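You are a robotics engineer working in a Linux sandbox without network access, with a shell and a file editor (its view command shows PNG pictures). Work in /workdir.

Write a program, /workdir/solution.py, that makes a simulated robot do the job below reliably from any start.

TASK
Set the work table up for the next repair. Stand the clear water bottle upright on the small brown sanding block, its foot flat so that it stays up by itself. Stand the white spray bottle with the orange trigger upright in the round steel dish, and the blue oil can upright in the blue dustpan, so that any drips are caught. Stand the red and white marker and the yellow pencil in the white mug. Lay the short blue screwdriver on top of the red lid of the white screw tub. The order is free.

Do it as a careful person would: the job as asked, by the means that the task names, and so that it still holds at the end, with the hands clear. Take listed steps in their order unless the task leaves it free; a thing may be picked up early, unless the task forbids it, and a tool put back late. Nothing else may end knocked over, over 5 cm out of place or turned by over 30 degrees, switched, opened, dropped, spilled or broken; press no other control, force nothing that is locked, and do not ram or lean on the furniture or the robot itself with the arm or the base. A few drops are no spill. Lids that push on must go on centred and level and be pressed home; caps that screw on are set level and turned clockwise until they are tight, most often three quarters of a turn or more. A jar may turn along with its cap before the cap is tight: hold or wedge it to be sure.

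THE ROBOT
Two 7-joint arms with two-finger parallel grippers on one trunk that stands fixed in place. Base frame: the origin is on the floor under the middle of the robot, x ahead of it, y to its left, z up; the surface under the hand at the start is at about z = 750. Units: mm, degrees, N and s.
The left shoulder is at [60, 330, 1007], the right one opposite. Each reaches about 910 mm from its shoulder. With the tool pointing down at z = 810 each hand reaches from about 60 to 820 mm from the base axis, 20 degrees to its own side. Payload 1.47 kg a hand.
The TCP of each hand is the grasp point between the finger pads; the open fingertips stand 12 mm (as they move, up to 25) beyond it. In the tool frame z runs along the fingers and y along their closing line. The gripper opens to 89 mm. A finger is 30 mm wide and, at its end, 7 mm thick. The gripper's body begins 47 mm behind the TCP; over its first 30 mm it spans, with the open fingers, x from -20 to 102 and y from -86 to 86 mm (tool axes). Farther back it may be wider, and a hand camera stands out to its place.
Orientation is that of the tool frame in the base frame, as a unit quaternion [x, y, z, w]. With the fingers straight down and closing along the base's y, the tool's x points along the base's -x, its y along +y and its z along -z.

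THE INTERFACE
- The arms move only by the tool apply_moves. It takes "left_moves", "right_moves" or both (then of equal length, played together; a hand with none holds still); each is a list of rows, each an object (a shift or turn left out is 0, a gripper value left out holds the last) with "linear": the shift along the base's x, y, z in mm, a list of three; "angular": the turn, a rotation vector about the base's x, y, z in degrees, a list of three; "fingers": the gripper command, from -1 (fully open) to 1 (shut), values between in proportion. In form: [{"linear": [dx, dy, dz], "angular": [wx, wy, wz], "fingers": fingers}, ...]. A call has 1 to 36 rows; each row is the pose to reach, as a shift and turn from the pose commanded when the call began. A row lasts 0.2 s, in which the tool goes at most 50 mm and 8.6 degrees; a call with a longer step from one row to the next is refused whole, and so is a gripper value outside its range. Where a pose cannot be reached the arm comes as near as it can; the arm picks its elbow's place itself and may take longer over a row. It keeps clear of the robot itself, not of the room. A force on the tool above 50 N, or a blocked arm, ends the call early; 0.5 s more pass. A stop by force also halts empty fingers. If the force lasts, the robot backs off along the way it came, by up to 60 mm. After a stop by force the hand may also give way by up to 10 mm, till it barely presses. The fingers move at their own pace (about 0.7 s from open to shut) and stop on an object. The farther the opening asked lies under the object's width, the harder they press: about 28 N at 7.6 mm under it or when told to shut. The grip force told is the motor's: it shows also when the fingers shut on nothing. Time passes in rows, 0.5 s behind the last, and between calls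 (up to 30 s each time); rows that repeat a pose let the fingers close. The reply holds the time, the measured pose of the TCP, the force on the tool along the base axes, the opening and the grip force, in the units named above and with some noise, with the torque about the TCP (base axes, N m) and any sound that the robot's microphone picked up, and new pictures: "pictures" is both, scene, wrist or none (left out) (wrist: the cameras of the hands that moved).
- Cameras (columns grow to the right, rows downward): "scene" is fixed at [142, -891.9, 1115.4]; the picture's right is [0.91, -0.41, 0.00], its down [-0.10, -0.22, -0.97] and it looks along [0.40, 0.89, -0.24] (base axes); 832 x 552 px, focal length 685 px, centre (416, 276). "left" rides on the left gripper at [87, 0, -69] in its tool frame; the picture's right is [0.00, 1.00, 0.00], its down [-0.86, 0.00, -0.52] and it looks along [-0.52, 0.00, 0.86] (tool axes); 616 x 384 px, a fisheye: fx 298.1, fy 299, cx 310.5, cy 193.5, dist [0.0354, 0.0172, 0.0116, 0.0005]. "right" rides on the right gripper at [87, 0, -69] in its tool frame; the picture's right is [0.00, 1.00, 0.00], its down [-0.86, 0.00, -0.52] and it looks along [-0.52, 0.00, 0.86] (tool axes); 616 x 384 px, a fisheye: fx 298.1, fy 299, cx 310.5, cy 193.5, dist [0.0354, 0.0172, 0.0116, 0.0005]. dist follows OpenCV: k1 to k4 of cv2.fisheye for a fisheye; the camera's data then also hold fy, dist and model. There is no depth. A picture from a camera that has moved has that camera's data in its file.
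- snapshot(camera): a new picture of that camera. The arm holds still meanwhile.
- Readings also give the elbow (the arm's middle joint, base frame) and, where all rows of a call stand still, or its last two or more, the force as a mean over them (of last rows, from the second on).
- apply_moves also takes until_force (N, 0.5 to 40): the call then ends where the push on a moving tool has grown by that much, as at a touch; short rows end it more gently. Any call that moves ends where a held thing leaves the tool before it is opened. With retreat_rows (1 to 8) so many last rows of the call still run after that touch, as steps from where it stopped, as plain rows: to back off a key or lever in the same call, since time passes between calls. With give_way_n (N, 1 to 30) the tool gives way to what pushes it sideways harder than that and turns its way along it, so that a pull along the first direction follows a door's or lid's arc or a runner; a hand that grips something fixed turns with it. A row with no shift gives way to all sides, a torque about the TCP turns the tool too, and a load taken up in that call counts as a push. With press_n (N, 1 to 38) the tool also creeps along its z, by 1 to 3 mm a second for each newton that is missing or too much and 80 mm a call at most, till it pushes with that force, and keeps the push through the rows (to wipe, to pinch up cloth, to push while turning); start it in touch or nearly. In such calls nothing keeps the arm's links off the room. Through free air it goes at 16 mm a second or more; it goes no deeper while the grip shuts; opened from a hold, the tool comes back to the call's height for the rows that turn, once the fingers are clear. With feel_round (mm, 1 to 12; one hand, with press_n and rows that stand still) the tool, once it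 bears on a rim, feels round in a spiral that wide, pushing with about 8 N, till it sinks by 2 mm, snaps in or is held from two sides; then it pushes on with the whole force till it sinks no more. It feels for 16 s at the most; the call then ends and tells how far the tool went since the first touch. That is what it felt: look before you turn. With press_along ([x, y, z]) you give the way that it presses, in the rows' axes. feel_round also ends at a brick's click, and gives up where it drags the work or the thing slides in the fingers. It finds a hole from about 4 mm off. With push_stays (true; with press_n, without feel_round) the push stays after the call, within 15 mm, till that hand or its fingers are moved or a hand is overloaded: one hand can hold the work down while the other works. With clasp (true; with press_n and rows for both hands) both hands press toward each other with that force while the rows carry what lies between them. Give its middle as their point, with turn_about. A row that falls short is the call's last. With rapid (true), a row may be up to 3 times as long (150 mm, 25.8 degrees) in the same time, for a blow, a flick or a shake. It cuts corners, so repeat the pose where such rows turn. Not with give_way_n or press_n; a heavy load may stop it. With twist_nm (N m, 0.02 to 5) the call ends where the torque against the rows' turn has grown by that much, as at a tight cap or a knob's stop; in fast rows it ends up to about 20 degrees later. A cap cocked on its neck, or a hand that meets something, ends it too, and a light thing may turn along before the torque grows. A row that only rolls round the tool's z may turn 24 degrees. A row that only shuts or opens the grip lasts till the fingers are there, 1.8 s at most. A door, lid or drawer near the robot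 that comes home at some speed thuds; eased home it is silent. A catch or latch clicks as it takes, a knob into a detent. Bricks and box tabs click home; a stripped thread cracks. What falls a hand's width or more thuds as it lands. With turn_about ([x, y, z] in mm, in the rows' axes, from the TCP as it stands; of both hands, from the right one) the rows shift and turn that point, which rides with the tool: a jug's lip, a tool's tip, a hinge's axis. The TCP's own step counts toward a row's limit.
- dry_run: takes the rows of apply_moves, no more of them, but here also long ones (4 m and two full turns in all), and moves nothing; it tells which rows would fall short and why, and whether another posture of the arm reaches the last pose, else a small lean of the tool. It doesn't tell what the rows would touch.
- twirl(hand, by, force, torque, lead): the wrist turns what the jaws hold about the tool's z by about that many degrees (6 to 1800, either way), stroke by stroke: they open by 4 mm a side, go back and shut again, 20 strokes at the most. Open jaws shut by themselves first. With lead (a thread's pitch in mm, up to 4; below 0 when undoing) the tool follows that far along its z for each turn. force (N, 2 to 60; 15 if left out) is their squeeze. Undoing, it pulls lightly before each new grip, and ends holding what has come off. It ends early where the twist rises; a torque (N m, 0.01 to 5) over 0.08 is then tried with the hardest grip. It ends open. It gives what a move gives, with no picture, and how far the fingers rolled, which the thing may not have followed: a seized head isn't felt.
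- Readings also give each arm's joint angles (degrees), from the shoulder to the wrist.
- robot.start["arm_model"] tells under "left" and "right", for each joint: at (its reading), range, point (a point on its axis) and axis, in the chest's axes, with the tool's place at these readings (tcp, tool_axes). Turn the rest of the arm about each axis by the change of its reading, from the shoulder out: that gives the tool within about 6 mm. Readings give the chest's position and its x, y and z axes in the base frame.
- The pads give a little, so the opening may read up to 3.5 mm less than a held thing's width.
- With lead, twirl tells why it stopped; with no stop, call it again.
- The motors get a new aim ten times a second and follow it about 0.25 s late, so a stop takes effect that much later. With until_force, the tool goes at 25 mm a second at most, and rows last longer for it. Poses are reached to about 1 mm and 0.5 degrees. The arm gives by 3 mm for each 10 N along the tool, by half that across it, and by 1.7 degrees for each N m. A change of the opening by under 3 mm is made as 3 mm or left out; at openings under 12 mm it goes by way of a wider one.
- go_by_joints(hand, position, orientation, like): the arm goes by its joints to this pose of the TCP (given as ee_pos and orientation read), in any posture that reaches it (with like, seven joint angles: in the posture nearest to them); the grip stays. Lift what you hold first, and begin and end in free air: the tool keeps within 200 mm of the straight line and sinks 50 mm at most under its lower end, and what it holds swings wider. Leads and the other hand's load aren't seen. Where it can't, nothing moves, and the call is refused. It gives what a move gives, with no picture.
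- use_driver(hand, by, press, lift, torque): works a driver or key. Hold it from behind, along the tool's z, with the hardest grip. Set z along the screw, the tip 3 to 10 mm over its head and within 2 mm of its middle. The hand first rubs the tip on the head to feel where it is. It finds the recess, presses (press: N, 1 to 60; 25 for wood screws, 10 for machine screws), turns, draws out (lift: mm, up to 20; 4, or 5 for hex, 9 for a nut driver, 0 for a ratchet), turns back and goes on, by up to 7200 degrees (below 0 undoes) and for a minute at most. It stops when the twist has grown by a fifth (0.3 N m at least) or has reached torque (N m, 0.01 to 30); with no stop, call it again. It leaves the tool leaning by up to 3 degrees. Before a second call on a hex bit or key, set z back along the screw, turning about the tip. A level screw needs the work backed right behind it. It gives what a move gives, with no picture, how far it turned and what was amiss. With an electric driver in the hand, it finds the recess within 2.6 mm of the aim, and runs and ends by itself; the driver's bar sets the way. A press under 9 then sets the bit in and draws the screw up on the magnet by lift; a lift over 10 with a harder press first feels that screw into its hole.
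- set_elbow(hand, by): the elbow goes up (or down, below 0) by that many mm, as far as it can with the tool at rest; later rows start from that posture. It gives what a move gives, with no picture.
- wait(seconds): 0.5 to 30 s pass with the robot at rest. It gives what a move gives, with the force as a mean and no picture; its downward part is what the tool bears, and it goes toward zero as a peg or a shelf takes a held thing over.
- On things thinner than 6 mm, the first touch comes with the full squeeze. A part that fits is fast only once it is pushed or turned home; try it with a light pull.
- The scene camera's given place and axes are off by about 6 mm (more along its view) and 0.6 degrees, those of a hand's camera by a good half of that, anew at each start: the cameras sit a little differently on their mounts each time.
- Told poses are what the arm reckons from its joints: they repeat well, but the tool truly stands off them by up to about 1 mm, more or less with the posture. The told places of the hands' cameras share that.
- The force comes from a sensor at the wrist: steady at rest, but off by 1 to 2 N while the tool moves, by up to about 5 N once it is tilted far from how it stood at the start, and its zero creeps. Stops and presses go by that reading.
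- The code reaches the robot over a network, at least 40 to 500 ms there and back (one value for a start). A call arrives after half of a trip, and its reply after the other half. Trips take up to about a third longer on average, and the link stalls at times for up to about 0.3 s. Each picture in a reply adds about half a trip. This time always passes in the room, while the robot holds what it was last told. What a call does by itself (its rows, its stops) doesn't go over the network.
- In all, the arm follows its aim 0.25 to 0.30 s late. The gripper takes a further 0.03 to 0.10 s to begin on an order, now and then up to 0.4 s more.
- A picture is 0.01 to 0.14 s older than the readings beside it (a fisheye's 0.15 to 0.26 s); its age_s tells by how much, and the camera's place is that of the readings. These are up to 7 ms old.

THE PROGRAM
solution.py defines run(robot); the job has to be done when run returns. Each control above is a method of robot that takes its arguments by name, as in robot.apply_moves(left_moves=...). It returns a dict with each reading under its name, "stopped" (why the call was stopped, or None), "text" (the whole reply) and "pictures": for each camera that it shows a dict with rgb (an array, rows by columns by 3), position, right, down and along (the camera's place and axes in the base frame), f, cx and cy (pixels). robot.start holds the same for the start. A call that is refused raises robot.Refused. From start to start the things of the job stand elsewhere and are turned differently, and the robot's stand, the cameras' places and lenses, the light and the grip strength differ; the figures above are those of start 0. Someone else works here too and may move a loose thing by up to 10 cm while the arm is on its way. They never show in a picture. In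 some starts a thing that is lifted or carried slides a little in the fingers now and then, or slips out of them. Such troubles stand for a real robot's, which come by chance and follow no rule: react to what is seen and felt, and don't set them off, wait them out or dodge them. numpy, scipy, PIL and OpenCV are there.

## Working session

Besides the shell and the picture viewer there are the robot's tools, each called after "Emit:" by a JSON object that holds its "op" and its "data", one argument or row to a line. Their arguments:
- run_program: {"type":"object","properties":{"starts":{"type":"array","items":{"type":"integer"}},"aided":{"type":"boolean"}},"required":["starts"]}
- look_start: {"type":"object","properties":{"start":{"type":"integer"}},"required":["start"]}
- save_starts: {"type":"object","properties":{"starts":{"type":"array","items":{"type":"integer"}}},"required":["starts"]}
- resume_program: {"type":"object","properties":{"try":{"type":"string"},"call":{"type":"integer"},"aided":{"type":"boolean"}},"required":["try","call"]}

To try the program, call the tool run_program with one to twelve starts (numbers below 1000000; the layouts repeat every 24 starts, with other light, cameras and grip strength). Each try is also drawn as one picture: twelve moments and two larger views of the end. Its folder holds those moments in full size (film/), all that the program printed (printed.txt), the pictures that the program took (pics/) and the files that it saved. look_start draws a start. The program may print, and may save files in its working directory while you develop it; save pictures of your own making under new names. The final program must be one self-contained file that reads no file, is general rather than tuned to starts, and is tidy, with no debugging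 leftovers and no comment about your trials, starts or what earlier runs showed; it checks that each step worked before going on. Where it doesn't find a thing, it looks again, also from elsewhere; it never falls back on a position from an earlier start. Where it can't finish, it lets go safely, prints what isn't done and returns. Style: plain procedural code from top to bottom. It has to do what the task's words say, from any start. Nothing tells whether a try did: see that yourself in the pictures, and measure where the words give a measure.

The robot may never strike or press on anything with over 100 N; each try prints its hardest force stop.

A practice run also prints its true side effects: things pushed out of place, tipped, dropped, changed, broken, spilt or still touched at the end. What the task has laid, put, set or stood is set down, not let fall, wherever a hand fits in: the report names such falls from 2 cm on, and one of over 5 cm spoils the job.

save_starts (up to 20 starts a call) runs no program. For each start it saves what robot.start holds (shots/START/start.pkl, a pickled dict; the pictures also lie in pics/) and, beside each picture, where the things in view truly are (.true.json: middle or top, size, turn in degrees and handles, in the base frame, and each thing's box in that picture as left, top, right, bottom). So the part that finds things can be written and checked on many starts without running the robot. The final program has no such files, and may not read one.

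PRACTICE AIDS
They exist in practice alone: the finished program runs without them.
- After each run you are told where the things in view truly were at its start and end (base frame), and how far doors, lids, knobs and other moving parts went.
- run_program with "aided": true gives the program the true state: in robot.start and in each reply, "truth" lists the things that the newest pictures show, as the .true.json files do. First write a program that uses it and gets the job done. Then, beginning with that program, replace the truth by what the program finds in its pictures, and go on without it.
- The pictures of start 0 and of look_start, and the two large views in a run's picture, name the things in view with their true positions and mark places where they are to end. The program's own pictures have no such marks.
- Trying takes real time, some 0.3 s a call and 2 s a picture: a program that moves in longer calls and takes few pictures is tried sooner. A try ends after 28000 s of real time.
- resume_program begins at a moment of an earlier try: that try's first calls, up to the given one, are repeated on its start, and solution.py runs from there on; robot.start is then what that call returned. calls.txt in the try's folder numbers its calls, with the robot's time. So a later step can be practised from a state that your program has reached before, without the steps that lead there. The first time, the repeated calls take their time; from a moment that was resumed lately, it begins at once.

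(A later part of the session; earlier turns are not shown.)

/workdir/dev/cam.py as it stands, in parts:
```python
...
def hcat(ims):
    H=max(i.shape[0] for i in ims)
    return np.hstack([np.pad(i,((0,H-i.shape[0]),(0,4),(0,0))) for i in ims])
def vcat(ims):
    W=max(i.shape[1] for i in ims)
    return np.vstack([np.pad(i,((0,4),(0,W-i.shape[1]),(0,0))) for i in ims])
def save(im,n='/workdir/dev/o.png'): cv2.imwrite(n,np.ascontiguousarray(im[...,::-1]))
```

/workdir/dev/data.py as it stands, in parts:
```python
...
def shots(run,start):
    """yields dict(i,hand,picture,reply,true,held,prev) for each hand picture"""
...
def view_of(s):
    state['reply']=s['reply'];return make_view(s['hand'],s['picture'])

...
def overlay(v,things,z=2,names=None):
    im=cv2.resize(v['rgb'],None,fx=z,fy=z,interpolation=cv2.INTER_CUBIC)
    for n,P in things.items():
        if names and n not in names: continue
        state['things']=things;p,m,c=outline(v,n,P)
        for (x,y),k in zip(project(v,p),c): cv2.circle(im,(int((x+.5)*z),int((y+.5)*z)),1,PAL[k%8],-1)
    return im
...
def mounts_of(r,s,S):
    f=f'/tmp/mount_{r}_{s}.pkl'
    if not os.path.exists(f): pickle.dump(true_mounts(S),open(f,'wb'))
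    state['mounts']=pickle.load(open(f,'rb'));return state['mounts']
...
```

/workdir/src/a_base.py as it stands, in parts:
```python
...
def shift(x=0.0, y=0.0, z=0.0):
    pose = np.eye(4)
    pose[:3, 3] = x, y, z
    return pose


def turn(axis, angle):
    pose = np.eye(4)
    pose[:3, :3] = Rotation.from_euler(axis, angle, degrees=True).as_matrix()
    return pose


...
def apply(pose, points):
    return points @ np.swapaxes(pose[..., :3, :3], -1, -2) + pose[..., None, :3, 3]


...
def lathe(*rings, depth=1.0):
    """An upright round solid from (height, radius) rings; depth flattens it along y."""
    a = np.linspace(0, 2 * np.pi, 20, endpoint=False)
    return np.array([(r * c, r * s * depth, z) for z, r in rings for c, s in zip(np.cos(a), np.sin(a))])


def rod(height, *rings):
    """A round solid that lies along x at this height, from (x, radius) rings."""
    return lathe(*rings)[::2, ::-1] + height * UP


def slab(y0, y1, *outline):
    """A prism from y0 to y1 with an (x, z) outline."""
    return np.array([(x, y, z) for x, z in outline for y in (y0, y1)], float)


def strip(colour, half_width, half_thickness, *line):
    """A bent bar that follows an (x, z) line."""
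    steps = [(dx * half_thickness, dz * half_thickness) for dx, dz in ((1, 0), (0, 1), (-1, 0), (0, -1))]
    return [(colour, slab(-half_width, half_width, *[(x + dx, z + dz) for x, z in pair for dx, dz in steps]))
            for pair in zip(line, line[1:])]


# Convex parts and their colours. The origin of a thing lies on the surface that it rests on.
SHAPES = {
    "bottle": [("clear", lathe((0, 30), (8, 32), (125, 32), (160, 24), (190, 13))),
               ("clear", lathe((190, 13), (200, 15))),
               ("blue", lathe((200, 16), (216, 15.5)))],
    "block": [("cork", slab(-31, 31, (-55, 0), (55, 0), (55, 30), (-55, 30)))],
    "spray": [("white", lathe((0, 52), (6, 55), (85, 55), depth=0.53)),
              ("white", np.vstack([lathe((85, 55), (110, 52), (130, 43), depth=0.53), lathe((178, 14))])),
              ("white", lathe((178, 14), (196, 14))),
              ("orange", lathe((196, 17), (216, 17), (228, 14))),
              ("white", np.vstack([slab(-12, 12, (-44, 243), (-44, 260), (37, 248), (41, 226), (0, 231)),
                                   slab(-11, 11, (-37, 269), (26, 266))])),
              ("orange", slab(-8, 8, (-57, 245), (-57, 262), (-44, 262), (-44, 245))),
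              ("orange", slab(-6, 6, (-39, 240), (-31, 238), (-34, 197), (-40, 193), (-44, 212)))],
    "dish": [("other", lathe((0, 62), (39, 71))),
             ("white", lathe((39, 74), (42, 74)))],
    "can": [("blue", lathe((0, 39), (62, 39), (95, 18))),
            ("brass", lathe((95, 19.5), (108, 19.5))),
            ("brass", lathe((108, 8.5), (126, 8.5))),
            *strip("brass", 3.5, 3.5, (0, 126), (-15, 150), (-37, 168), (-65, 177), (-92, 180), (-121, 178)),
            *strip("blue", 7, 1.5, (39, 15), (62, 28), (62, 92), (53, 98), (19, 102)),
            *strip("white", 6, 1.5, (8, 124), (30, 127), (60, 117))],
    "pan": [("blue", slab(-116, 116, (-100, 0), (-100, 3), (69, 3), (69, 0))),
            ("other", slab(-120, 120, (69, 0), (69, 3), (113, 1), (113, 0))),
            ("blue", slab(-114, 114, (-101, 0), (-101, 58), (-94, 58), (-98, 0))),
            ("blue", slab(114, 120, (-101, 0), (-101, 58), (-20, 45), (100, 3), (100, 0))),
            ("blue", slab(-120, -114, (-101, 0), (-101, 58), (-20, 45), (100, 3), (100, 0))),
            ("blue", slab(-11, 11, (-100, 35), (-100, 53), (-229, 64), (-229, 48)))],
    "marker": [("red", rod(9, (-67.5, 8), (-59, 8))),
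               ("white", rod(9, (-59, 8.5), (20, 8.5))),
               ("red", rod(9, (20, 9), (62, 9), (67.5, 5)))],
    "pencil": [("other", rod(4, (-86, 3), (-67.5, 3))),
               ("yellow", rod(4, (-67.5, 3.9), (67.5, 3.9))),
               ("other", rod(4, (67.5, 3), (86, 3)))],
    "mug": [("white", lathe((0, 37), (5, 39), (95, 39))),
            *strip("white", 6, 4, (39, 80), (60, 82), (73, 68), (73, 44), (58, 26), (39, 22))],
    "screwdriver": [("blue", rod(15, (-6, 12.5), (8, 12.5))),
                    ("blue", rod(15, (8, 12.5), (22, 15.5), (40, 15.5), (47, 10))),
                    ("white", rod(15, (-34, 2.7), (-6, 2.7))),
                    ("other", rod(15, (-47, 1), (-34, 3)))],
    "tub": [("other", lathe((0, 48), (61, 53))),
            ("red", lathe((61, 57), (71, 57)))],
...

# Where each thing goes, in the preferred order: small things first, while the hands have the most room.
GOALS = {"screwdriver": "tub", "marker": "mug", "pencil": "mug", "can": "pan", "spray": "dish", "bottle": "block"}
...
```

```bash
cd /workdir/dev && for f in build.py aided.py truth.py logwrap.py lg.py off.py data.py tsurvey.py tune.py zoom.py tplan.py seq.py cam.py; do echo "#### $f"; cat $f; done
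```

```text
#### build.py
import sys,glob
mode=sys.argv[1]
R=lambda f:open('/workdir/'+f).read()
parts=sorted(glob.glob('/workdir/src/[a-e]_*.py'))
if mode=='aided': parts=[p for p in parts if '/c_' not in p]
s=''.join(open(p).read() for p in parts)
if mode=='aided': s+='\n\n'+R('dev/truth.py')+R('dev/aided.py')+R('dev/logwrap.py')
elif mode=='log': s+='\n\n'+R('dev/truth.py')+R('dev/logwrap.py')
else: s=''.join(l for l in s.splitlines(True) if not l.strip().startswith('note('))
compile(s,'solution','exec');open('/workdir/solution.py','w').write(s);print(mode,len(s.splitlines()),'lines')
#### aided.py
def look(hand, name):
    truth = command("snapshot", camera=hand)["truth"]
    if name and name in GOALS.values() or (name and not state["held"] and reading(hand, "ee_pos")[2] > 0 and _log[-2]["call"] == "go_by_joints"):
        truth = truth + command("snapshot", camera=other_hand(hand))["truth"] + command("snapshot", camera="scene")["truth"]
    found = from_truth(truth)
    for n, pose in found.items():
        if state["held"] and state["held"][1] == n:
            continue
        old = state["things"].get(n)
        if n in ("bottle", "dish", "tub") and old is not None:
            pose[:3, :3] = old[:3, :3]
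        state["things"][n] = pose

def survey():
    state["things"] = from_truth(state["robot"].start["truth"])
    state["clutter"] = fan_cloud(state["things"]["tub"])
    for hand in HANDS:
        for x, y, z, yaw, tilt in ((500, 110, 1140, -30, 25), (620, 330, 1140, 0, 30), (470, 520, 1140, 50, 25)):
            s = SIDE[hand]
            if hand == "right" and y > 400: y = 370
            travel(hand, inverse(hand, (shift(x, s * y, z) @ pointing(s * yaw, tilt))[None])[0][0])
            look(hand, None)
        go_home(hand)
        look(hand, None)
#### truth.py
NAMES={'marker pen':'marker','mug':'mug','pencil':'pencil','oil can':'can','dustpan':'pan','stubby screwdriver':'screwdriver','water bottle':'bottle','sanding block':'block','degreaser spray':'spray','steel parts dish':'dish'}
OFF={'mug':-18,'can':30,'pan':58}
def from_truth(things):
    out={};fan=None
    for t in things:
        n=NAMES.get(t['name'])
        if t['name']=='lid' and t['size'][0]>100:
            out['tub']=shift(t['centre'][0],t['centre'][1],750)
            o=np.round((out['tub'][:3,3]-[760,-10,750])/50)*50
            out['fan']=moved(shift(606,353,750)@turn('z',5),o)
        if n:
            out[n]=shift(t['centre'][0],t['centre'][1],t['foot_top_z'][0] if abs(t['foot_top_z'][0]-750)>1.5 else 750)@turn('z',t['yaw'])@shift(OFF.get(n,0))
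            if n in HALF_LENGTH and t['foot_top_z'][1]-t['foot_top_z'][0]>60:
                h=t['foot_top_z'][1]-t['foot_top_z'][0]
                el=np.degrees(np.arcsin(min(1,(h-WIDTH[n]*.4)/2/HALF_LENGTH[n])))
                P=shift(*t['centre'])@turn('z',t['yaw'])
                sg=1
                if 'mug' in state.get('things',{}):
                    sg=np.sign((P[:2,3]-state['things']['mug'][:2,3])@P[:2,0]) or 1
                out[n]=P@turn('y',-sg*el)@shift(z=-WIDTH[n]/2)
    return out
def fan_cloud(tub):
    o=tub[:3,3]-[760,-10,750]
    g=np.array([(x,y,z) for x in range(598,660,10) for y in range(265,450,10) for z in range(750,935,10)],float)
    g=(g-[606,353,0])@turn('z',5)[:3,:3].T+[606,353,0]
    h=np.array([(x,y,z) for x in range(660,1000,15) for y in range(290,480,15) for z in range(750,900 if x<780 else 1010,15)],float)
    s=np.array([(x,y,z) for x in range(520,610,10) for y in range(-520,-430,10) for z in range(750,800,10)],float)
    return np.vstack([g,h,s])+o
#### logwrap.py
import pickle as _pickle, time as _time, traceback as _tb
_log = []; _last = {}
def note(*a):
    print('[%d %.0fs]' % (len(_log), state["reply"]["clock"]), *a)
class _Spy:
    def __init__(s, r): s.r = r; s.start = r.start; s.Refused = r.Refused
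    def __getattr__(s, n):
        def f(**k):
            t = _time.time(); out = getattr(s.r, n)(**k)
            e = {a: b for a, b in out.items() if a != 'text'}
            e['call'] = n; e['args'] = {a: (b if not a.endswith('moves') else len(b)) for a, b in k.items()}; e['real'] = _time.time() - t
            e['held'] = state.get('held'); e['things'] = dict(state.get('things', {}))
            _log.append(e)
            if out.get('stopped') and 'until_force' not in k: note('STOPPED', out['stopped'])
            for a in out:
                if 'sound' in a: note('SOUND', out[a])
            for t in out.get('truth', []):
                key = t['name'] + (str(t['size'][0]) if t['name'] == 'lid' else '')
                if 'size' not in t or key in ('screw', 'base plate'): continue
                h = state.get('held'); mine = h and (NAMES.get(key) == h[1] or (key == 'lid32.0' and h[1] == 'bottle'))
                c = np.array(t['centre'])
                if mine and key != 'lid32.0':
                    T = tool_of_reply(out, h[0])
                    if T is not None:
                        rel = np.linalg.inv(T)[:3] @ np.r_[c, 1]
                        if 'rel' in _last and np.linalg.norm(rel - _last['rel']) > 3.5: note('  ~slid', key, _last['rel'].round(), '->', rel.round(), c, 'tilt', t['tilt'], 'open', out[h[0] + '_opening'])
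                        if 'rel' not in _last or np.linalg.norm(rel - _last['rel']) > 3.5: _last['rel'] = rel
                elif not mine and key in _last and np.linalg.norm(c - _last[key]) > 3:
                    note('  ~moved', key, _last[key], '->', c, 'tilt', t['tilt'], 'yaw', t['yaw'])
                if mine or key not in _last or np.linalg.norm(c - _last[key]) > 3: _last[key] = c
            if not state.get('held'): _last.pop('rel', None)
            return out
        return f
def tool_of_reply(r, h):
    if h + '_ee_pos' not in r: return None
    T = shift(*r[h + '_ee_pos']); T[:3, :3] = Rotation.from_quat(r[h + '_orientation']).as_matrix(); return T
_run = run
def run(robot):
    t = _time.time(); _log.clear(); _last.clear()
    try:
        _run(_Spy(robot))
    except Exception:
        print(_tb.format_exc())
    print('real %.0f s, cpu %.0f, in calls %.0f' % (_time.time() - t, _time.process_time(), sum(e['real'] for e in _log)))
    for e in _log:
        for p in e.get('pictures', {}).values():
            p['png'] = cv2.imencode('.png', p['rgb'])[1].tobytes()
        e['pictures'] = {c: {a: b for a, b in p.items() if a != 'rgb'} for c, p in e.get('pictures', {}).items()}
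    _pickle.dump((robot.start, _log), open('log.pkl', 'wb'))
#### lg.py
import pickle,glob,cv2,numpy as np
def logof(run,start=None):
    d=glob.glob(f'/workdir/runs/{int(run):03d}_start'+('*' if start is None else str(start)))[0]
    st,L=pickle.load(open(d+'/log.pkl','rb'))
    for e in L:
        for p in e['pictures'].values(): p['rgb']=cv2.imdecode(np.frombuffer(p['png'],np.uint8),1)
    return st,L
#### off.py
import sys,json,pickle,time
sys.path.insert(0,'/workdir/dev')
import glob
src=''.join(open(f).read() for f in sorted(glob.glob('/workdir/src/[a-e]_*.py')))
exec(compile(src,'src','exec'));exec(open('/workdir/dev/truth.py').read())
np.set_printoptions(precision=1,suppress=True,linewidth=200)
def load(s): return pickle.load(open(f'/workdir/shots/{s}/start.pkl','rb'))
def true_start(s):
    return [t for c in ('scene','left','right') for t in json.load(open(f'/workdir/shots/{s}/pics/000_{c}.true.json'))['things']]
SK={n:skin(n,6) for n in SHAPES};HU={n:skin(n,18 if n in UPRIGHT else 10) for n in GOALS}
def setup(s):
    st=load(s);state.clear()
    state.update(reply=dict(st),arms={h:arm_model(st,h) for h in HANDS},skins=SK,hulls=HU)
    state['things']=from_truth(true_start(s));state['clutter']=fan_cloud(state['things']['tub'])
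    state['home']={h:inverse(h,watch_pose(h)[None])[0][0] for h in HANDS}
    for h in HANDS: state['reply'][h+'_joint angles']=state['home'][h]
from lg import logof
def at(run,start,i):
    st,L=logof(run,start);state.clear()
    rep=dict(st)
    for e in L[:i+1]: rep.update({k:v for k,v in e.items() if k!='pictures'})
    state.update(reply=rep,arms={h:arm_model(st,h) for h in HANDS},skins=SK,hulls=HU,things=L[min(i+1,len(L)-1)]['things'],held=L[i]['held'])
    state['clutter']=fan_cloud(state['things']['tub'])
    state['home']={h:inverse(h,watch_pose(h)[None])[0][0] for h in HANDS}
    return st,L
#### data.py
from off import *
from cam import hcat,vcat,save
import os
RUNS=[(int(os.path.basename(d)[:3]),int(d.split('start')[1])) for d in sorted(glob.glob('/workdir/runs/*_start*')) if os.path.exists(d+'/log.pkl') and int(os.path.basename(d)[:3])>=5]
def shots(run,start):
    """yields dict(i,hand,picture,reply,true,held,prev) for each hand picture"""
    st,L=logof(run,start);state.clear()
    state.update(arms={h:arm_model(st,h) for h in HANDS},skins=SK,hulls=HU,mounts={h:np.eye(4) for h in HANDS},things={},held=None);prepare_shapes()
    state['home']={h:inverse(h,watch_pose(h)[None])[0][0] for h in HANDS}
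    rep=dict(st);true=from_truth(st.get('truth',[]));out=[]
    for h in HANDS: out.append(dict(i=-1,hand=h,picture=st['pictures'][h],reply=dict(rep),true=dict(true),held=None,raw=st.get('truth')))
    for i,e in enumerate(L):
        rep.update({k:v for k,v in e.items() if k!='pictures'})
        state['things']=true
        true=dict(true,**from_truth(e.get('truth',[])))
        for c,p in e['pictures'].items():
            if c in HANDS: out.append(dict(i=i,hand=c,picture=p,reply=dict(rep),true=dict(true),held=e['held'],raw=e.get('truth')))
    state['things']={}
    return out
def view_of(s):
    state['reply']=s['reply'];return make_view(s['hand'],s['picture'])

PAL=[(0,255,255),(255,255,255),(0,255,0),(255,0,255),(255,0,0),(0,0,255),(255,0,255),(255,128,0)]
def overlay(v,things,z=2,names=None):
    im=cv2.resize(v['rgb'],None,fx=z,fy=z,interpolation=cv2.INTER_CUBIC)
    for n,P in things.items():
        if names and n not in names: continue
        state['things']=things;p,m,c=outline(v,n,P)
        for (x,y),k in zip(project(v,p),c): cv2.circle(im,(int((x+.5)*z),int((y+.5)*z)),1,PAL[k%8],-1)
    return im
def true_mounts(S):
    "camera mounts from true poses"
    for h in HANDS:
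        xs=[x for x in S if x['hand']==h and x['i']<17];V=[view_of(x) for x in xs]
        for reach in (8,8,5,3,2,2):
            A=[];b=[]
            for v,x in zip(V,xs):
                T=S[7]['true'];T={k:T[k] for k in T if k!='socket'}
                for n in ('tub','block','marker','pencil','mug','can','screwdriver','dish','bottle'):
                    state['things']=T;p,m,c=outline(v,n,T[n])
                    if len(p)<3: continue
                    d,w,px=find_edges(v,p,m,c,reach);J=-np.hstack([m,np.radians(np.cross(p-v['pose'][:3,3],m))]);R=v['pose'][:3,:3]
                    J=np.hstack([J[:,:3]@R,J[:,3:]@R]);A.append(J*(w/px)[:,None]);b.append(d*w/px)
            t=np.linalg.lstsq(np.vstack(A),np.concatenate(b),rcond=None)[0]
            D=shift(*t[:3]);D[:3,:3]=Rotation.from_rotvec(t[3:],degrees=True).as_matrix()
            state['mounts'][h]=state['mounts'][h]@D
            for v in V: v['pose']=v['told']@state['mounts'][h]
    return {h:state['mounts'][h].copy() for h in HANDS}
def mounts_of(r,s,S):
    f=f'/tmp/mount_{r}_{s}.pkl'
    if not os.path.exists(f): pickle.dump(true_mounts(S),open(f,'wb'))
    state['mounts']=pickle.load(open(f,'rb'));return state['mounts']
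def mstr(M): return str(M[:3,3].round(1))+str((Rotation.from_matrix(M[:3,:3]).as_rotvec(degrees=True)*10).round(1))
CP=np.array([(40,80,255),(255,0,0),(255,120,0),(150,90,40),(170,160,60),(255,255,0),(255,255,255),(0,0,0)],np.float32)
def classim(v,ks=range(7)):
    m=v['maps'][list(ks)];k=m.argmax(0);return (CP[list(ks)][k]*m.max(0)[...,None]).astype(np.uint8)

def err(n,P,T):
    d=(P-T)[:3,3];a=(heading(P)-heading(T)+180)%360-180
    if n in('pencil','block'): a=(a+90)%180-90
    if n in ROUND: a=0
    if n=='socket': a=(a+45)%90-45
    return np.hypot(*d[:2]),a
#### tsurvey.py
from data import *
ORDER=('tub','pan','block','can','marker','pencil','screwdriver','bottle','fan','spray','mug','dish')
runs=[x for x in RUNS if len(sys.argv)<2 or str(x[1]) in sys.argv[1:]]
for r,s in runs:
    S=shots(r,s);M=mounts_of(r,s,S);state['mounts']={h:np.eye(4) for h in HANDS};state['things']={}
    xs=[x for x in S if x['i']<(18 if r>6 else 15)];T=xs[-1]['true'];t=time.time();V=[view_of(x) for x in xs];out=[]
    for n in ORDER:
        sc,P=best_of(V,n,guesses(V,n,shift(z=TABLE),((200,900),(-600,760)),10),reach=4);state['things'][n]=P
    calibrate(V)
    for n in ORDER:
        d,a=err(n,state['things'][n],T[n]);out.append('%s %.0f/%.0f %.2f'%(n[:3],d,a,support(V,n,state['things'][n])[0]))
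    print(s,' '.join(out),*[(np.linalg.inv(M[h])@state['mounts'][h])[:3,3] for h in HANDS],'%.0fs'%(time.time()-t),flush=True)
#### tune.py
from data import *
import ast,copy
text=open('/workdir/src/a_base.py').read()
node=[n for n in ast.parse(text).body if isinstance(n,ast.Assign) and n.targets[0].id=='SHAPES'][0].value
names=sys.argv[1:]
D=[]
for r,s in RUNS[::2]:
    S=shots(r,s);mounts_of(r,s,S)
    for x in S:
        if x['i']>17 and x['i']%2: continue
        v=view_of(x);del v['rgb'];v.pop('png',0)
        v['maps']=v['maps'].astype(np.float16);v['logs']=v['logs'].astype(np.float16);v['open']=v['open'].astype(np.float16)
        if len(D)<330: D.append((v,x['true'],x['held'],{NAMES.get(t['name']) for t in x['raw'] or []}|{'tub','fan'}))
print(len(D))
for name in names:
    N=[v for k,v in zip(node.keys,node.values) if k.value==name][0]
    lits=[c for c in ast.walk(N) if isinstance(c,ast.Constant) and isinstance(c.value,(int,float)) and c.value not in(0,90)]
    ev=lambda:eval(compile(ast.Expression(N),'x','eval'))
    x0=np.array([c.value for c in lits],float);sig=np.array([.02 if abs(v)<1 else (25 if name=='fan' else 3) for v in x0]);tot=np.zeros(len(x0))
    for reach in ((14,10,7,5,4,3) if name=='fan' else (4,3,2)):
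        SHAPES[name]=ev();prepare_shapes();V0=state['corners'][name];J=[]
        for c,sg in zip(lits,sig):
            c.value+=sg*.01;J.append((np.vstack([p for _,p in ev()])-V0)*100);c.value-=sg*.01
        J=np.array(J);H=np.eye(len(lits));g=-tot.copy();cl=[]
        for v,T,held,seen in D:
            if name not in seen or name not in T or abs(T[name][2,2])<.99 or (held and held[1]==name): continue
            state['things']=T;v=dict(v,**{k:v[k].astype(np.float32) for k in('maps','logs','open')})
            p,m,c=outline(v,name,T[name])
            if len(p)<4: continue
            d,w,px=find_edges(v,p,m,c,reach);cl.append(w.mean());L=apply(np.linalg.inv(T[name]),p);ml=m@T[name][:3,:3]
            # vertices that carry each point: those on the tangent plane, nearest on both sides
            rows=np.zeros((len(p),len(lits)));dist=np.abs(V0@ml.T-(L*ml).sum(1))
            for i in range(len(p)):
                k=np.flatnonzero(dist[:,i]<1e-3)
                if len(k)<2: w[i]=0;continue
                ww=1/(np.linalg.norm(V0[k]-L[i],axis=1)+1e-3);rows[i]=(J[:,k]@ml[i])@ww/ww.sum()
            w=w/(.7+.7*px)*min(1,40/len(p))**.5*.25;A=rows*w[:,None];H+=A.T@A;g+=A.T@(d*w)
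        st=np.linalg.solve(H,g);tot+=st
        for c,dx in zip(lits,st*sig): c.value+=dx
    for c in lits: c.value=round(float(c.value),2 if abs(c.value)<1 else 1)
    print(name,'%.2f'%np.mean(cl),'\n   '+'\n   '.join(ast.unparse(e) for e in N.elts),flush=True)
#### zoom.py
from data import *
def crops(name,runs,count,size=470,near=True,pick=None):
    out=[]
    for r,s in runs:
        S=shots(r,s);mounts_of(r,s,S);c=[]
        for x in S:
            if name not in x['true'] or abs(x['true'][name][2,2])<.99 or (x['held'] and x['held'][1]==name): continue
            pic=x['picture'];P=middle_of(name,x['true'][name]);d=P-pic['position'];D=np.linalg.norm(d)
            if d@pic['along']/D<.72 or abs(d@pic['down']/D)>.42: continue
            c.append((D,x))
        c.sort(key=lambda a:a[0])
        for D,x in ([c[k] for k in pick if k<len(c)] if pick else c[:count]):
            v=view_of(x);T={k:P for k,P in x['true'].items() if k!='socket'};state['things']=T
            uv=project(v,apply(T[name],state['corners'][name]));lo,hi=uv.min(0),uv.max(0);m=(lo+hi)/2;w=(hi-lo).max()*1.15+6;z=size/w
            im=cv2.warpAffine(v['rgb'],np.array([[z,0,size/2-m[0]*z],[0,z,size/2-m[1]*z]]),(size,size),flags=cv2.INTER_CUBIC)
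            p,n,cc=outline(v,name,T[name])
            for q in (project(v,p)-m)*z+size/2: cv2.circle(im,(int(q[0]),int(q[1])),1,(0,255,0),-1)
            cv2.putText(im,'%d/%d %.0f'%(s,x['i'],D),(3,14),0,.5,(255,255,0),1);out.append(im)
    return out
if __name__=='__main__':
    rows=[]
    for a in sys.argv[1:]:
        n,ss,pk=a.split(':');rows.append(hcat(crops(n,[x for x in RUNS if str(x[1]) in ss.split(',')],2,pick=[int(k) for k in pk.split(',')])[:4]))
    save(vcat(rows))
#### tplan.py
from off import *
def jiggle(rng,n):
    for k in range(50):
        a=rng.uniform(0,6.28);P=moved(state['things'][n],rng.uniform(40,100)*np.array([np.cos(a),np.sin(a),0]))
        if distance(obstacles('left',(n,)),apply(P,SK[n])).min()>12 and P[0,3]>state['things']['block'][0,3]-30 and P[1,3]>state['things']['bottle'][1,3]-60: state['things'][n]=P;return
def go(h,q,load=None):
    r=route(h,q,load);state['reply'][h+'_joint angles']=q;return len(r)
J=int(sys.argv[1])
for s in map(int,sys.argv[2:]):
    setup(s);out=[];rng=np.random.default_rng(s+100*J);t=time.time()
    if J:
        for n in rng.choice([n for n in SHAPES],3,replace=False): jiggle(rng,n)
    todo=list(GOALS);steps=0
    while todo and steps<14:
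        for n in todo:
            p=plan_step(n)
            if p: break
            out.append(n[:4]+' defer')
        else: out.append('STUCK');break
        steps+=1;h=p['hand'];tag=''
        try:
            o=other_hand(h);go(o,state['home'][o]);state['reply'][h+'_opening']=open_for(n)
            T=state['things'][n]@p['grip'];k=go(h,track(h,p['posture'],moved(T,way_out(n,T,False)),8)[0])
            G=p['pose']@p['grip'];k2=0
            if n not in UPRIGHT:
                state['reply'][h+'_joint angles']=track(h,p['posture'],moved(T,50*UP),8)[0];state['reply'][h+'_opening']=WIDTH[n]
                k2=go(h,track(h,p['end'],moved(G,hover_height(n)*UP),8)[0],(n,p['grip']))
            state['reply'][h+'_joint angles']=track(h,p['end'],moved(G,way_out(n,G,True)),8)[0];state['reply'][h+'_opening']=open_for(n)
            tag='%d%d'%(k,k2)
        except Trouble as e: tag='NOROUTE'
        out.append('%s %s%s %.0f %s'%(n[:4],'RELAY ' if 'relay' in p else '',h[0],p['cost'],tag))
        state['things'][n]=p['pose']
        if 'relay' not in p: todo.remove(n)
    print(s,' | '.join(out),'(%.0fs)'%(time.time()-t),flush=True)
#### seq.py
from off import *
run,s,a,b,key=int(sys.argv[1]),int(sys.argv[2]),int(sys.argv[3]),int(sys.argv[4]),sys.argv[5]
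h=sys.argv[6]
st,L=logof(run,s)
for i in range(a,b):
    e=L[i];t=[t for t in e.get('truth',[]) if t['name'].startswith(key) and 'size' in t][:1]
    print(i,e['call'][:8],e.get('clock'),e.get(h+'_ee_pos'),'op',e.get(h+'_opening'),e.get(h+'_grasp_force'),e.get(h+'_ft_force'),[(x['centre'],x['tilt']) for x in t],(e.get('stopped') or '')[:30],e.get('sound',''))
#### cam.py
import numpy as np,cv2
def project(pic,P):
    d=np.asarray(P,float)-pic['position']
    x,y,z=d@pic['right'],d@pic['down'],d@pic['along']
    if 'dist' not in pic:
        return np.stack([pic['cx']+pic['f']*x/z,pic['cy']+pic['f']*y/z],-1)
    r=np.hypot(x,y)+1e-9;th=np.arctan2(r,z);k=pic['dist'];t2=th*th
    s=th*(1+t2*(k[0]+t2*(k[1]+t2*(k[2]+t2*k[3]))))/r
    return np.stack([pic['cx']+pic['f']*x*s,pic['cy']+pic['fy']*y*s],-1)
def rect(pic,o,u,v,ur,vr,s=3,grid=10):
    "picture resampled on plane o+a*u+b*v ; a rightwards, b upwards"
    a=np.arange(ur[0],ur[1],1/s);b=np.arange(vr[1],vr[0],-1/s)
    P=np.array(o,float)+a[None,:,None]*np.array(u,float)+b[:,None,None]*np.array(v,float)
    uv=project(pic,P).astype(np.float32)
    im=cv2.remap(pic['rgb'],uv[...,0],uv[...,1],cv2.INTER_CUBIC)
    if grid:
        ov=im.copy()
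        for g in range(int(np.ceil(ur[0]/grid))*grid,ur[1],grid):
            x=int((g-ur[0])*s);cv2.line(ov,(x,0),(x,9999),(0,255,0) if g%(5*grid) else (255,0,255),1)
        for g in range(int(np.ceil(vr[0]/grid))*grid,vr[1],grid):
            y=int((vr[1]-g)*s);cv2.line(ov,(0,y),(9999,y),(0,255,0) if g%(5*grid) else (255,0,255),1)
        im=cv2.addWeighted(im,.7,ov,.3,0)
        for g in range(int(np.ceil(ur[0]/grid/5))*grid*5,ur[1],grid*5):cv2.putText(im,str(g),(int((g-ur[0])*s),12),0,.45,(255,255,0),1)
        for g in range(int(np.ceil(vr[0]/grid/5))*grid*5,vr[1],grid*5):cv2.putText(im,str(g),(0,int((vr[1]-g)*s)),0,.45,(255,255,0),1)
    return im
def hcat(ims):
    H=max(i.shape[0] for i in ims)
    return np.hstack([np.pad(i,((0,H-i.shape[0]),(0,4),(0,0))) for i in ims])
def vcat(ims):
    W=max(i.shape[1] for i in ims)
    return np.vstack([np.pad(i,((0,4),(0,W-i.shape[1]),(0,0))) for i in ims])
def save(im,n='/workdir/dev/o.png'): cv2.imwrite(n,np.ascontiguousarray(im[...,::-1]))
```

```bash
cd /workdir/dev && sed -i 's/c.value+=sg\*.01;J.append((np.vstack(\[p for _,p in ev()\])-V0)\*100);c.value-=sg\*.01/c.value=float(c.value+sg*.01);J.append((np.vstack([p for _,p in ev()])-V0)*100);c.value=float(c.value-sg*.01)/; s/for c,dx in zip(lits,st\*sig): c.value+=dx/for c,dx in zip(lits,st*sig): c.value=float(c.value+dx)/' tune.py && export OMP_NUM_THREADS=1 && time python tune.py pan screwdriver spray can bottle mug dish tub block marker fan
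```

```text
302
pan 0.86 
   ('blue', slab(-121.6, 122.0, (-102.6, 0), (-100.0, 4.0), (68.4, 3.8), (69.2, 0)))
   ('other', slab(-120.0, 120.0, (69.0, 0), (69.0, 3.0), (113.0, 1.0), (113.0, 0)))
   ('blue', slab(-115.5, 117.3, (-102.6, 0), (-100.4, 50.0), (-92.5, 55.7), (-98.0, 0)))
   ('blue', slab(118.2, 121.3, (-101.9, 0), (-100.9, 52.0), (-21.7, 39.2), (99.8, 1.7), (99.6, 0)))
   ('blue', slab(-121.3, -117.2, (-101.8, 0), (-100.5, 52.6), (-21.5, 39.3), (99.7, 1.5), (100.4, 0)))
   ('blue', slab(-9.7, 9.8, (-100.1, 34.1), (-100.1, 50.6), (-224.1, 57.5), (-226.0, 47.8)))
screwdriver 0.83 
   ('blue', rod(16.7, (-5.6, 12.0), (9.0, 13.2)))
   ('blue', rod(16.6, (6.5, 13.1), (22.1, 15.6), (39.6, 15.1), (46.3, 11.2)))
   ('white', rod(15.5, (-33.4, 2.3), (-6.0, 2.5)))
   ('other', rod(15.0, (-47.0, 1.0), (-34.0, 3.0)))
spray 0.76 
   ('white', lathe((0, 49.1), (5.6, 56.3), (86.3, 56.8), depth=0.56))
   ('white', np.vstack([lathe((82.9, 57.7), (110.1, 52.7), (129.9, 42.9), depth=0.54), lathe((178.3, 15.1))]))
   ('white', lathe((178.3, 15.1), (196.6, 14.1)))
   ('orange', lathe((202.8, 14.9), (216.2, 17.1), (228.2, 14.0)))
   ('white', np.vstack([slab(-12.3, 12.4, (-40.9, 245.3), (-42.4, 260.6), (37.4, 248.7), (41.6, 226.8), (0, 234.2)), slab(-10.4, 12.2, (-39.0, 268.1), (27.3, 264.4))]))
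   ('orange', slab(-7.0, 8.2, (-54.3, 246.4), (-55.9, 263.2), (-42.6, 263.8), (-43.9, 246.2)))
   ('orange', slab(-5.5, 6.5, (-39.3, 240.4), (-32.8, 238.2), (-36.4, 197.5), (-39.7, 195.5), (-44.2, 212.2)))
can 0.81 
   ('blue', lathe((0, 38.7), (66.0, 39.9), (95.4, 18.7)))
   ('brass', lathe((96.6, 17.4), (109.3, 20.1)))
   ('brass', lathe((108.0, 8.5), (128.0, 8.9)))
   *strip('brass', 3.2, 1.9, (0, 125.7), (-13.9, 151.6), (-35.6, 170.3), (-64.5, 179.9), (-91.7, 181.9), (-120.4, 180.1))
   *strip('blue', 7.3, 0.86, (38.9, 15.1), (61.3, 30.3), (61.1, 90.8), (53.3, 99.9), (19.4, 104.4))
   *strip('white', 6.3, 0.69, (6.8, 127.0), (30.9, 130.6), (58.8, 118.4))
bottle 0.72 
   ('clear', lathe((0, 28.8), (7.4, 30.5), (127.8, 31.8), (159.5, 22.9), (189.5, 13.1)))
   ('clear', lathe((189.5, 13.1), (200.0, 16.8)))
   ('blue', lathe((197.8, 15.4), (215.2, 14.8)))
mug 0.89 
   ('white', lathe((0, 36.2), (3.6, 38.8), (95.0, 40.5)))
   *strip('white', 6.3, 3.7, (39.0, 81.0), (59.5, 81.1), (71.3, 67.9), (71.6, 46.3), (57.4, 24.3), (40.4, 18.1))
dish 0.87 
   ('other', lathe((0, 62.0), (39.0, 71.0)))
   ('white', lathe((39.8, 76.2), (41.0, 76.0)))
tub 0.92 
   ('other', lathe((0, 48.0), (61.0, 53.0)))
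   ('red', lathe((61.2, 56.2), (70.0, 56.4)))
block 0.90 
   ('cork', slab(-29.9, 30.9, (-54.4, 0), (53.5, 0), (53.6, 26.9), (-53.9, 27.3)))
marker 0.79 
   ('red', rod(7.8, (-67.1, 8.1), (-60.7, 8.2)))
   ('white', rod(8.4, (-59.0, 8.6), (18.8, 8.9)))
   ('red', rod(7.9, (20.1, 9.3), (62.2, 10.1), (67.6, 7.3)))
fan 0.68 
   ('white', np.vstack([slab(-40.6, 68.9, (0, 0), (44.6, 0), (28.9, 177.4), (0, 169.6)), slab(-78.2, 92.3, (0, 27.1), (33.9, 8.8), (30.6, 145.8), (0, 152.7)), slab(-82.8, -0.95, (54.7, 27.2), (49.5, 163.8))]))
   ('white', np.vstack([slab(-55.8, 9.1, (46.9, 74.3), (51.3, 102.5)), slab(-15.2, 18.6, (188.8, 71.2), (190.3, 113.6))]))
   ('white', apply(shift(265.0, 0, 93.7) @ turn('z', -21.2) @ turn('x', 90), lathe((0, 54.0), (93.7, 36.8))))
   ('white', apply(shift(262.9, 0, 89.4) @ turn('z', -14.6) @ turn('x', 90), lathe((-56.8, 93.7), (-33.6, 108.5), (0, 60.0))))
real	2m41.101s
user	2m31.436s
sys	0m9.725s
```

View /workdir/start0/pics/000_scene.png

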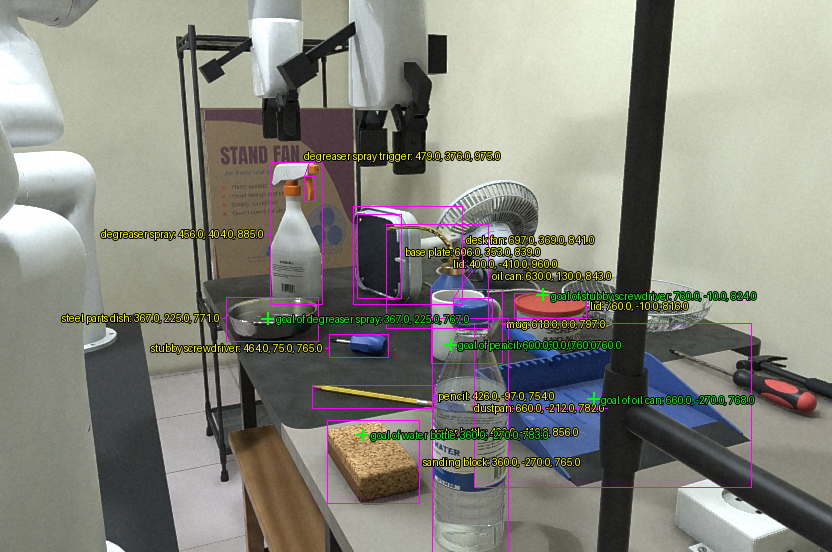

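```bash
cd /workdir && python - <<'E'
import re
s=open('src/a_base.py').read()
a=s.index('SHAPES = {');b=s.index('# Where each thing goes')
new='''SHAPES = {
    "bottle": [("clear", lathe((0, 29), (8, 31.5), (127, 32), (160, 23), (190, 13))),
               ("clear", lathe((190, 13), (199, 16))),
               ("blue", lathe((199, 15.7), (215.5, 15.2)))],
    "block": [("cork", slab(-30.5, 30.5, (-54, 0), (54, 0), (54, 28), (-54, 28)))],
    "spray": [("white", lathe((0, 50), (6, 56.5), (85, 57), depth=0.55)),
              ("white", np.vstack([lathe((85, 57), (110, 53), (130, 43), depth=0.55), lathe((178, 15))])),
              ("white", lathe((178, 15), (200, 14))),
              ("orange", lathe((200, 16), (216, 17), (228, 14))),
              ("white", np.vstack([slab(-12, 12, (-42, 245), (-42, 261), (37, 249), (41, 227), (0, 233)),
                                   slab(-11, 11, (-39, 268), (27, 265))])),
              ("orange", slab(-8, 8, (-55, 246), (-56, 263), (-43, 263), (-43, 246))),
              ("orange", slab(-6, 6, (-39, 240), (-33, 238), (-36, 197), (-40, 195), (-44, 212)))],
    "dish": [("other", lathe((0, 62), (39, 72))),
             ("white", lathe((39, 76), (41.5, 76)))],
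    "can": [("blue", lathe((0, 39), (66, 39.5), (95, 19))),
            ("brass", lathe((95, 18.5), (109, 20))),
            ("brass", lathe((109, 8.5), (128, 8.5))),
            *strip("brass", 3.2, 2.5, (0, 126), (-14, 151), (-36, 170), (-65, 179), (-92, 181), (-121, 180)),
            *strip("blue", 7, 1, (39, 15), (61, 30), (61, 91), (53, 100), (19, 104)),
            *strip("white", 6, 1, (7, 127), (31, 130), (59, 118))],
    "pan": [("blue", slab(-121, 121, (-102, 0), (-100, 3.5), (69, 3.5), (69, 0))),
            ("other", slab(-121, 121, (69, 0), (69, 3), (113, 1), (113, 0))),
            ("blue", slab(-117, 117, (-102, 0), (-101, 54), (-93, 55), (-98, 0))),
            ("blue", slab(117, 121, (-102, 0), (-101, 53), (-22, 40), (100, 2), (100, 0))),
            ("blue", slab(-121, -117, (-102, 0), (-101, 53), (-22, 40), (100, 2), (100, 0))),
            ("blue", slab(-10, 10, (-100, 34), (-100, 51), (-225, 59), (-226, 47)))],
    "marker": [("red", rod(8.5, (-67.5, 8), (-60, 8))),
               ("white", rod(8.5, (-60, 8.6), (19, 8.8))),
               ("red", rod(8.5, (19, 9.3), (62, 9.8), (67.5, 7)))],
    "pencil": [("other", rod(4, (-86, 3), (-67.5, 3))),
               ("yellow", rod(4, (-67.5, 3.9), (67.5, 3.9))),
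               ("other", rod(4, (67.5, 3), (86, 3)))],
    "mug": [("white", lathe((0, 36), (4, 39), (95, 40))),
            *strip("white", 6, 4, (39, 81), (60, 81), (72, 68), (72, 46), (58, 25), (39, 19))],
    "screwdriver": [("blue", rod(16, (-6, 12), (8, 13))),
                    ("blue", rod(16, (8, 13), (22, 15.5), (40, 15.3), (46.5, 11))),
                    ("white", rod(15.5, (-34, 2.5), (-6, 2.5))),
                    ("other", rod(15.5, (-47, 1), (-34, 3)))],
    "tub": [("other", lathe((0, 48), (61, 53))),
            ("red", lathe((61, 56.5), (70.5, 56.5)))],
    "fan": [("white", np.vstack([slab(-50, 65, (0, 0), (42, 0), (30, 178), (0, 172)),
                                 slab(-82, 92, (0, 27), (34, 15), (31, 147), (0, 152)),
                                 slab(-82, 10, (54, 27), (50, 162))])),
            ("white", np.vstack([slab(-56, 9, (47, 70), (50, 106)), slab(-15, 19, (189, 71), (190, 113))])),
            ("white", apply(shift(265, 0, 94) @ turn("z", -20) @ turn("x", 90), lathe((0, 54), (94, 37)))),
            ("white", apply(shift(263, 0, 92) @ turn("z", -15) @ turn("x", 90), lathe((-57, 94), (-33, 108), (0, 60))))],
}

'''
open('src/a_base.py','w').write(s[:a]+new+s[b:])
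E
cd dev && export OMP_NUM_THREADS=1 && (python tsurvey.py 8 9 10 11 12 13 > a.txt & python tsurvey.py 14 15 16 17 18 19 > b.txt; wait; cat a.txt b.txt)
```

```text
10 tub 0/0 0.93 pan 2/0 0.82 blo 1/0 0.91 can 1/-0 0.84 mar 1/0 0.87 pen 6/0 0.91 scr 1/1 0.87 bot 1/0 0.78 fan 4/2 0.57 spr 2/1 0.71 mug 0/0 0.87 dis 1/0 0.86 [-0.  -0.7 -0.7] [-0.1 -0.9  0.1] 32s
11 tub 1/0 0.92 pan 0/-0 0.85 blo 1/-0 0.87 can 1/0 0.83 mar 1/-0 0.90 pen 5/-0 0.90 scr 0/-0 0.89 bot 1/0 0.80 fan 3/-1 0.60 spr 2/1 0.74 mug 0/-0 0.86 dis 1/0 0.88 [ 1.5 -0.5 -1. ] [-0.4 -0.3 -0.1] 32s
12 tub 1/0 0.90 pan 2/-0 0.84 blo 1/-0 0.88 can 2/-1 0.80 mar 1/-0 0.86 pen 5/0 0.93 scr 2/0 0.86 bot 1/0 0.77 fan 3/-0 0.62 spr 2/-0 0.68 mug 1/-0 0.86 dis 2/0 0.87 [-0.1 -0.4 -0.4] [-2.3  1.3 -2. ] 33s
13 tub 2/0 0.91 pan 2/0 0.87 blo 1/-0 0.90 can 2/-0 0.82 mar 1/-1 0.86 pen 5/1 0.86 scr 567/-153 0.63 bot 0/0 0.67 fan 2/-1 0.58 spr 3/-0 0.68 mug 2/0 0.84 dis 2/0 0.84 [ 0.7  0.2 -0.5] [ 0.1 -0.1  1.1] 34s
8 tub 1/0 0.89 pan 1/0 0.88 blo 1/0 0.87 can 2/-0 0.79 mar 1/-0 0.87 pen 6/-0 0.85 scr 1/0 0.87 bot 1/0 0.76 fan 2/1 0.60 spr 4/1 0.75 mug 0/1 0.85 dis 1/0 0.87 [-0.7 -0.1  0.3] [-1.1 -0.7  0.5] 32s
9 tub 1/0 0.91 pan 1/-0 0.90 blo 2/0 0.90 can 2/-0 0.83 mar 1/-0 0.88 pen 6/-0 0.89 scr 1/1 0.82 bot 2/0 0.77 fan 12/6 0.43 spr 3/1 0.73 mug 1/0 0.87 dis 1/0 0.83 [-0.1 -0.6 -1.6] [ 1.1 -1.5  0.8] 33s
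14 tub 1/0 0.93 pan 4/0 0.78 blo 1/-0 0.80 can 2/-0 0.82 mar 1/0 0.85 pen 6/-0 0.83 scr 1/0 0.90 bot 1/0 0.74 fan 3/-1 0.58 spr 3/-2 0.67 mug 0/0 0.86 dis 1/0 0.89 [-0.5  0.6 -1. ] [-0.2 -0.9 -0.2] 32s
15 tub 1/0 0.91 pan 1/-0 0.89 blo 2/-0 0.88 can 3/-0 0.84 mar 0/-1 0.87 pen 8/0 0.84 scr 1/-0 0.88 bot 1/0 0.76 fan 5/-1 0.57 spr 1/1 0.79 mug 1/0 0.88 dis 2/0 0.89 [ 0.7 -1.3 -2. ] [ 0.4 -0.2  1.3] 33s
16 tub 1/0 0.91 pan 1/-0 0.90 blo 1/-0 0.91 can 2/-0 0.84 mar 1/0 0.88 pen 4/-0 0.86 scr 1/-0 0.89 bot 1/0 0.78 fan 3/-1 0.52 spr 1/1 0.64 mug 1/-0 0.86 dis 2/0 0.88 [-0.2  1.4 -0.2] [-1.2 -0.8 -0.7] 34s
17 tub 3/0 0.93 pan 1/-0 0.88 blo 0/-0 0.91 can 2/-0 0.80 mar 1/-1 0.80 pen 6/0 0.91 scr 1/-1 0.85 bot 1/0 0.73 fan 4/-1 0.61 spr 4/2 0.65 mug 2/-1 0.85 dis 3/0 0.88 [ 0.7  1.2 -1.3] [ 1.  -0.2  0.1] 33s
18 tub 1/0 0.92 pan 1/-0 0.90 blo 0/-0 0.87 can 1/0 0.82 mar 1/-0 0.83 pen 7/-0 0.92 scr 1/0 0.89 bot 1/0 0.75 fan 5/-1 0.58 spr 2/-0 0.66 mug 1/-0 0.86 dis 1/0 0.85 [ 0.9 -0.9 -1.1] [ 0.1 -0.7  0.8] 33s
19 tub 1/0 0.93 pan 1/0 0.80 blo 1/-0 0.91 can 1/0 0.83 mar 2/-1 0.90 pen 7/0 0.85 scr 2/0 0.86 bot 1/0 0.77 fan 3/1 0.61 spr 1/-1 0.70 mug 1/-0 0.88 dis 1/0 0.88 [-0.3  0.7  0.7] [-0.9  1.5 -1.9] 30s
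```

```bash
cd /workdir/dev && export OMP_NUM_THREADS=1 && python - <<'E'
from data import *
S=shots(7,13);mounts_of(7,13,S)
xs=[x for x in S if x['i']<18];T=xs[-1]['true']
ims=[overlay(view_of(x),T,z=1) for x in xs]
print(len(ims))
save(vcat([hcat(ims[i:i+3]) for i in range(0,len(ims),3)]))
E
```

```text
10
```

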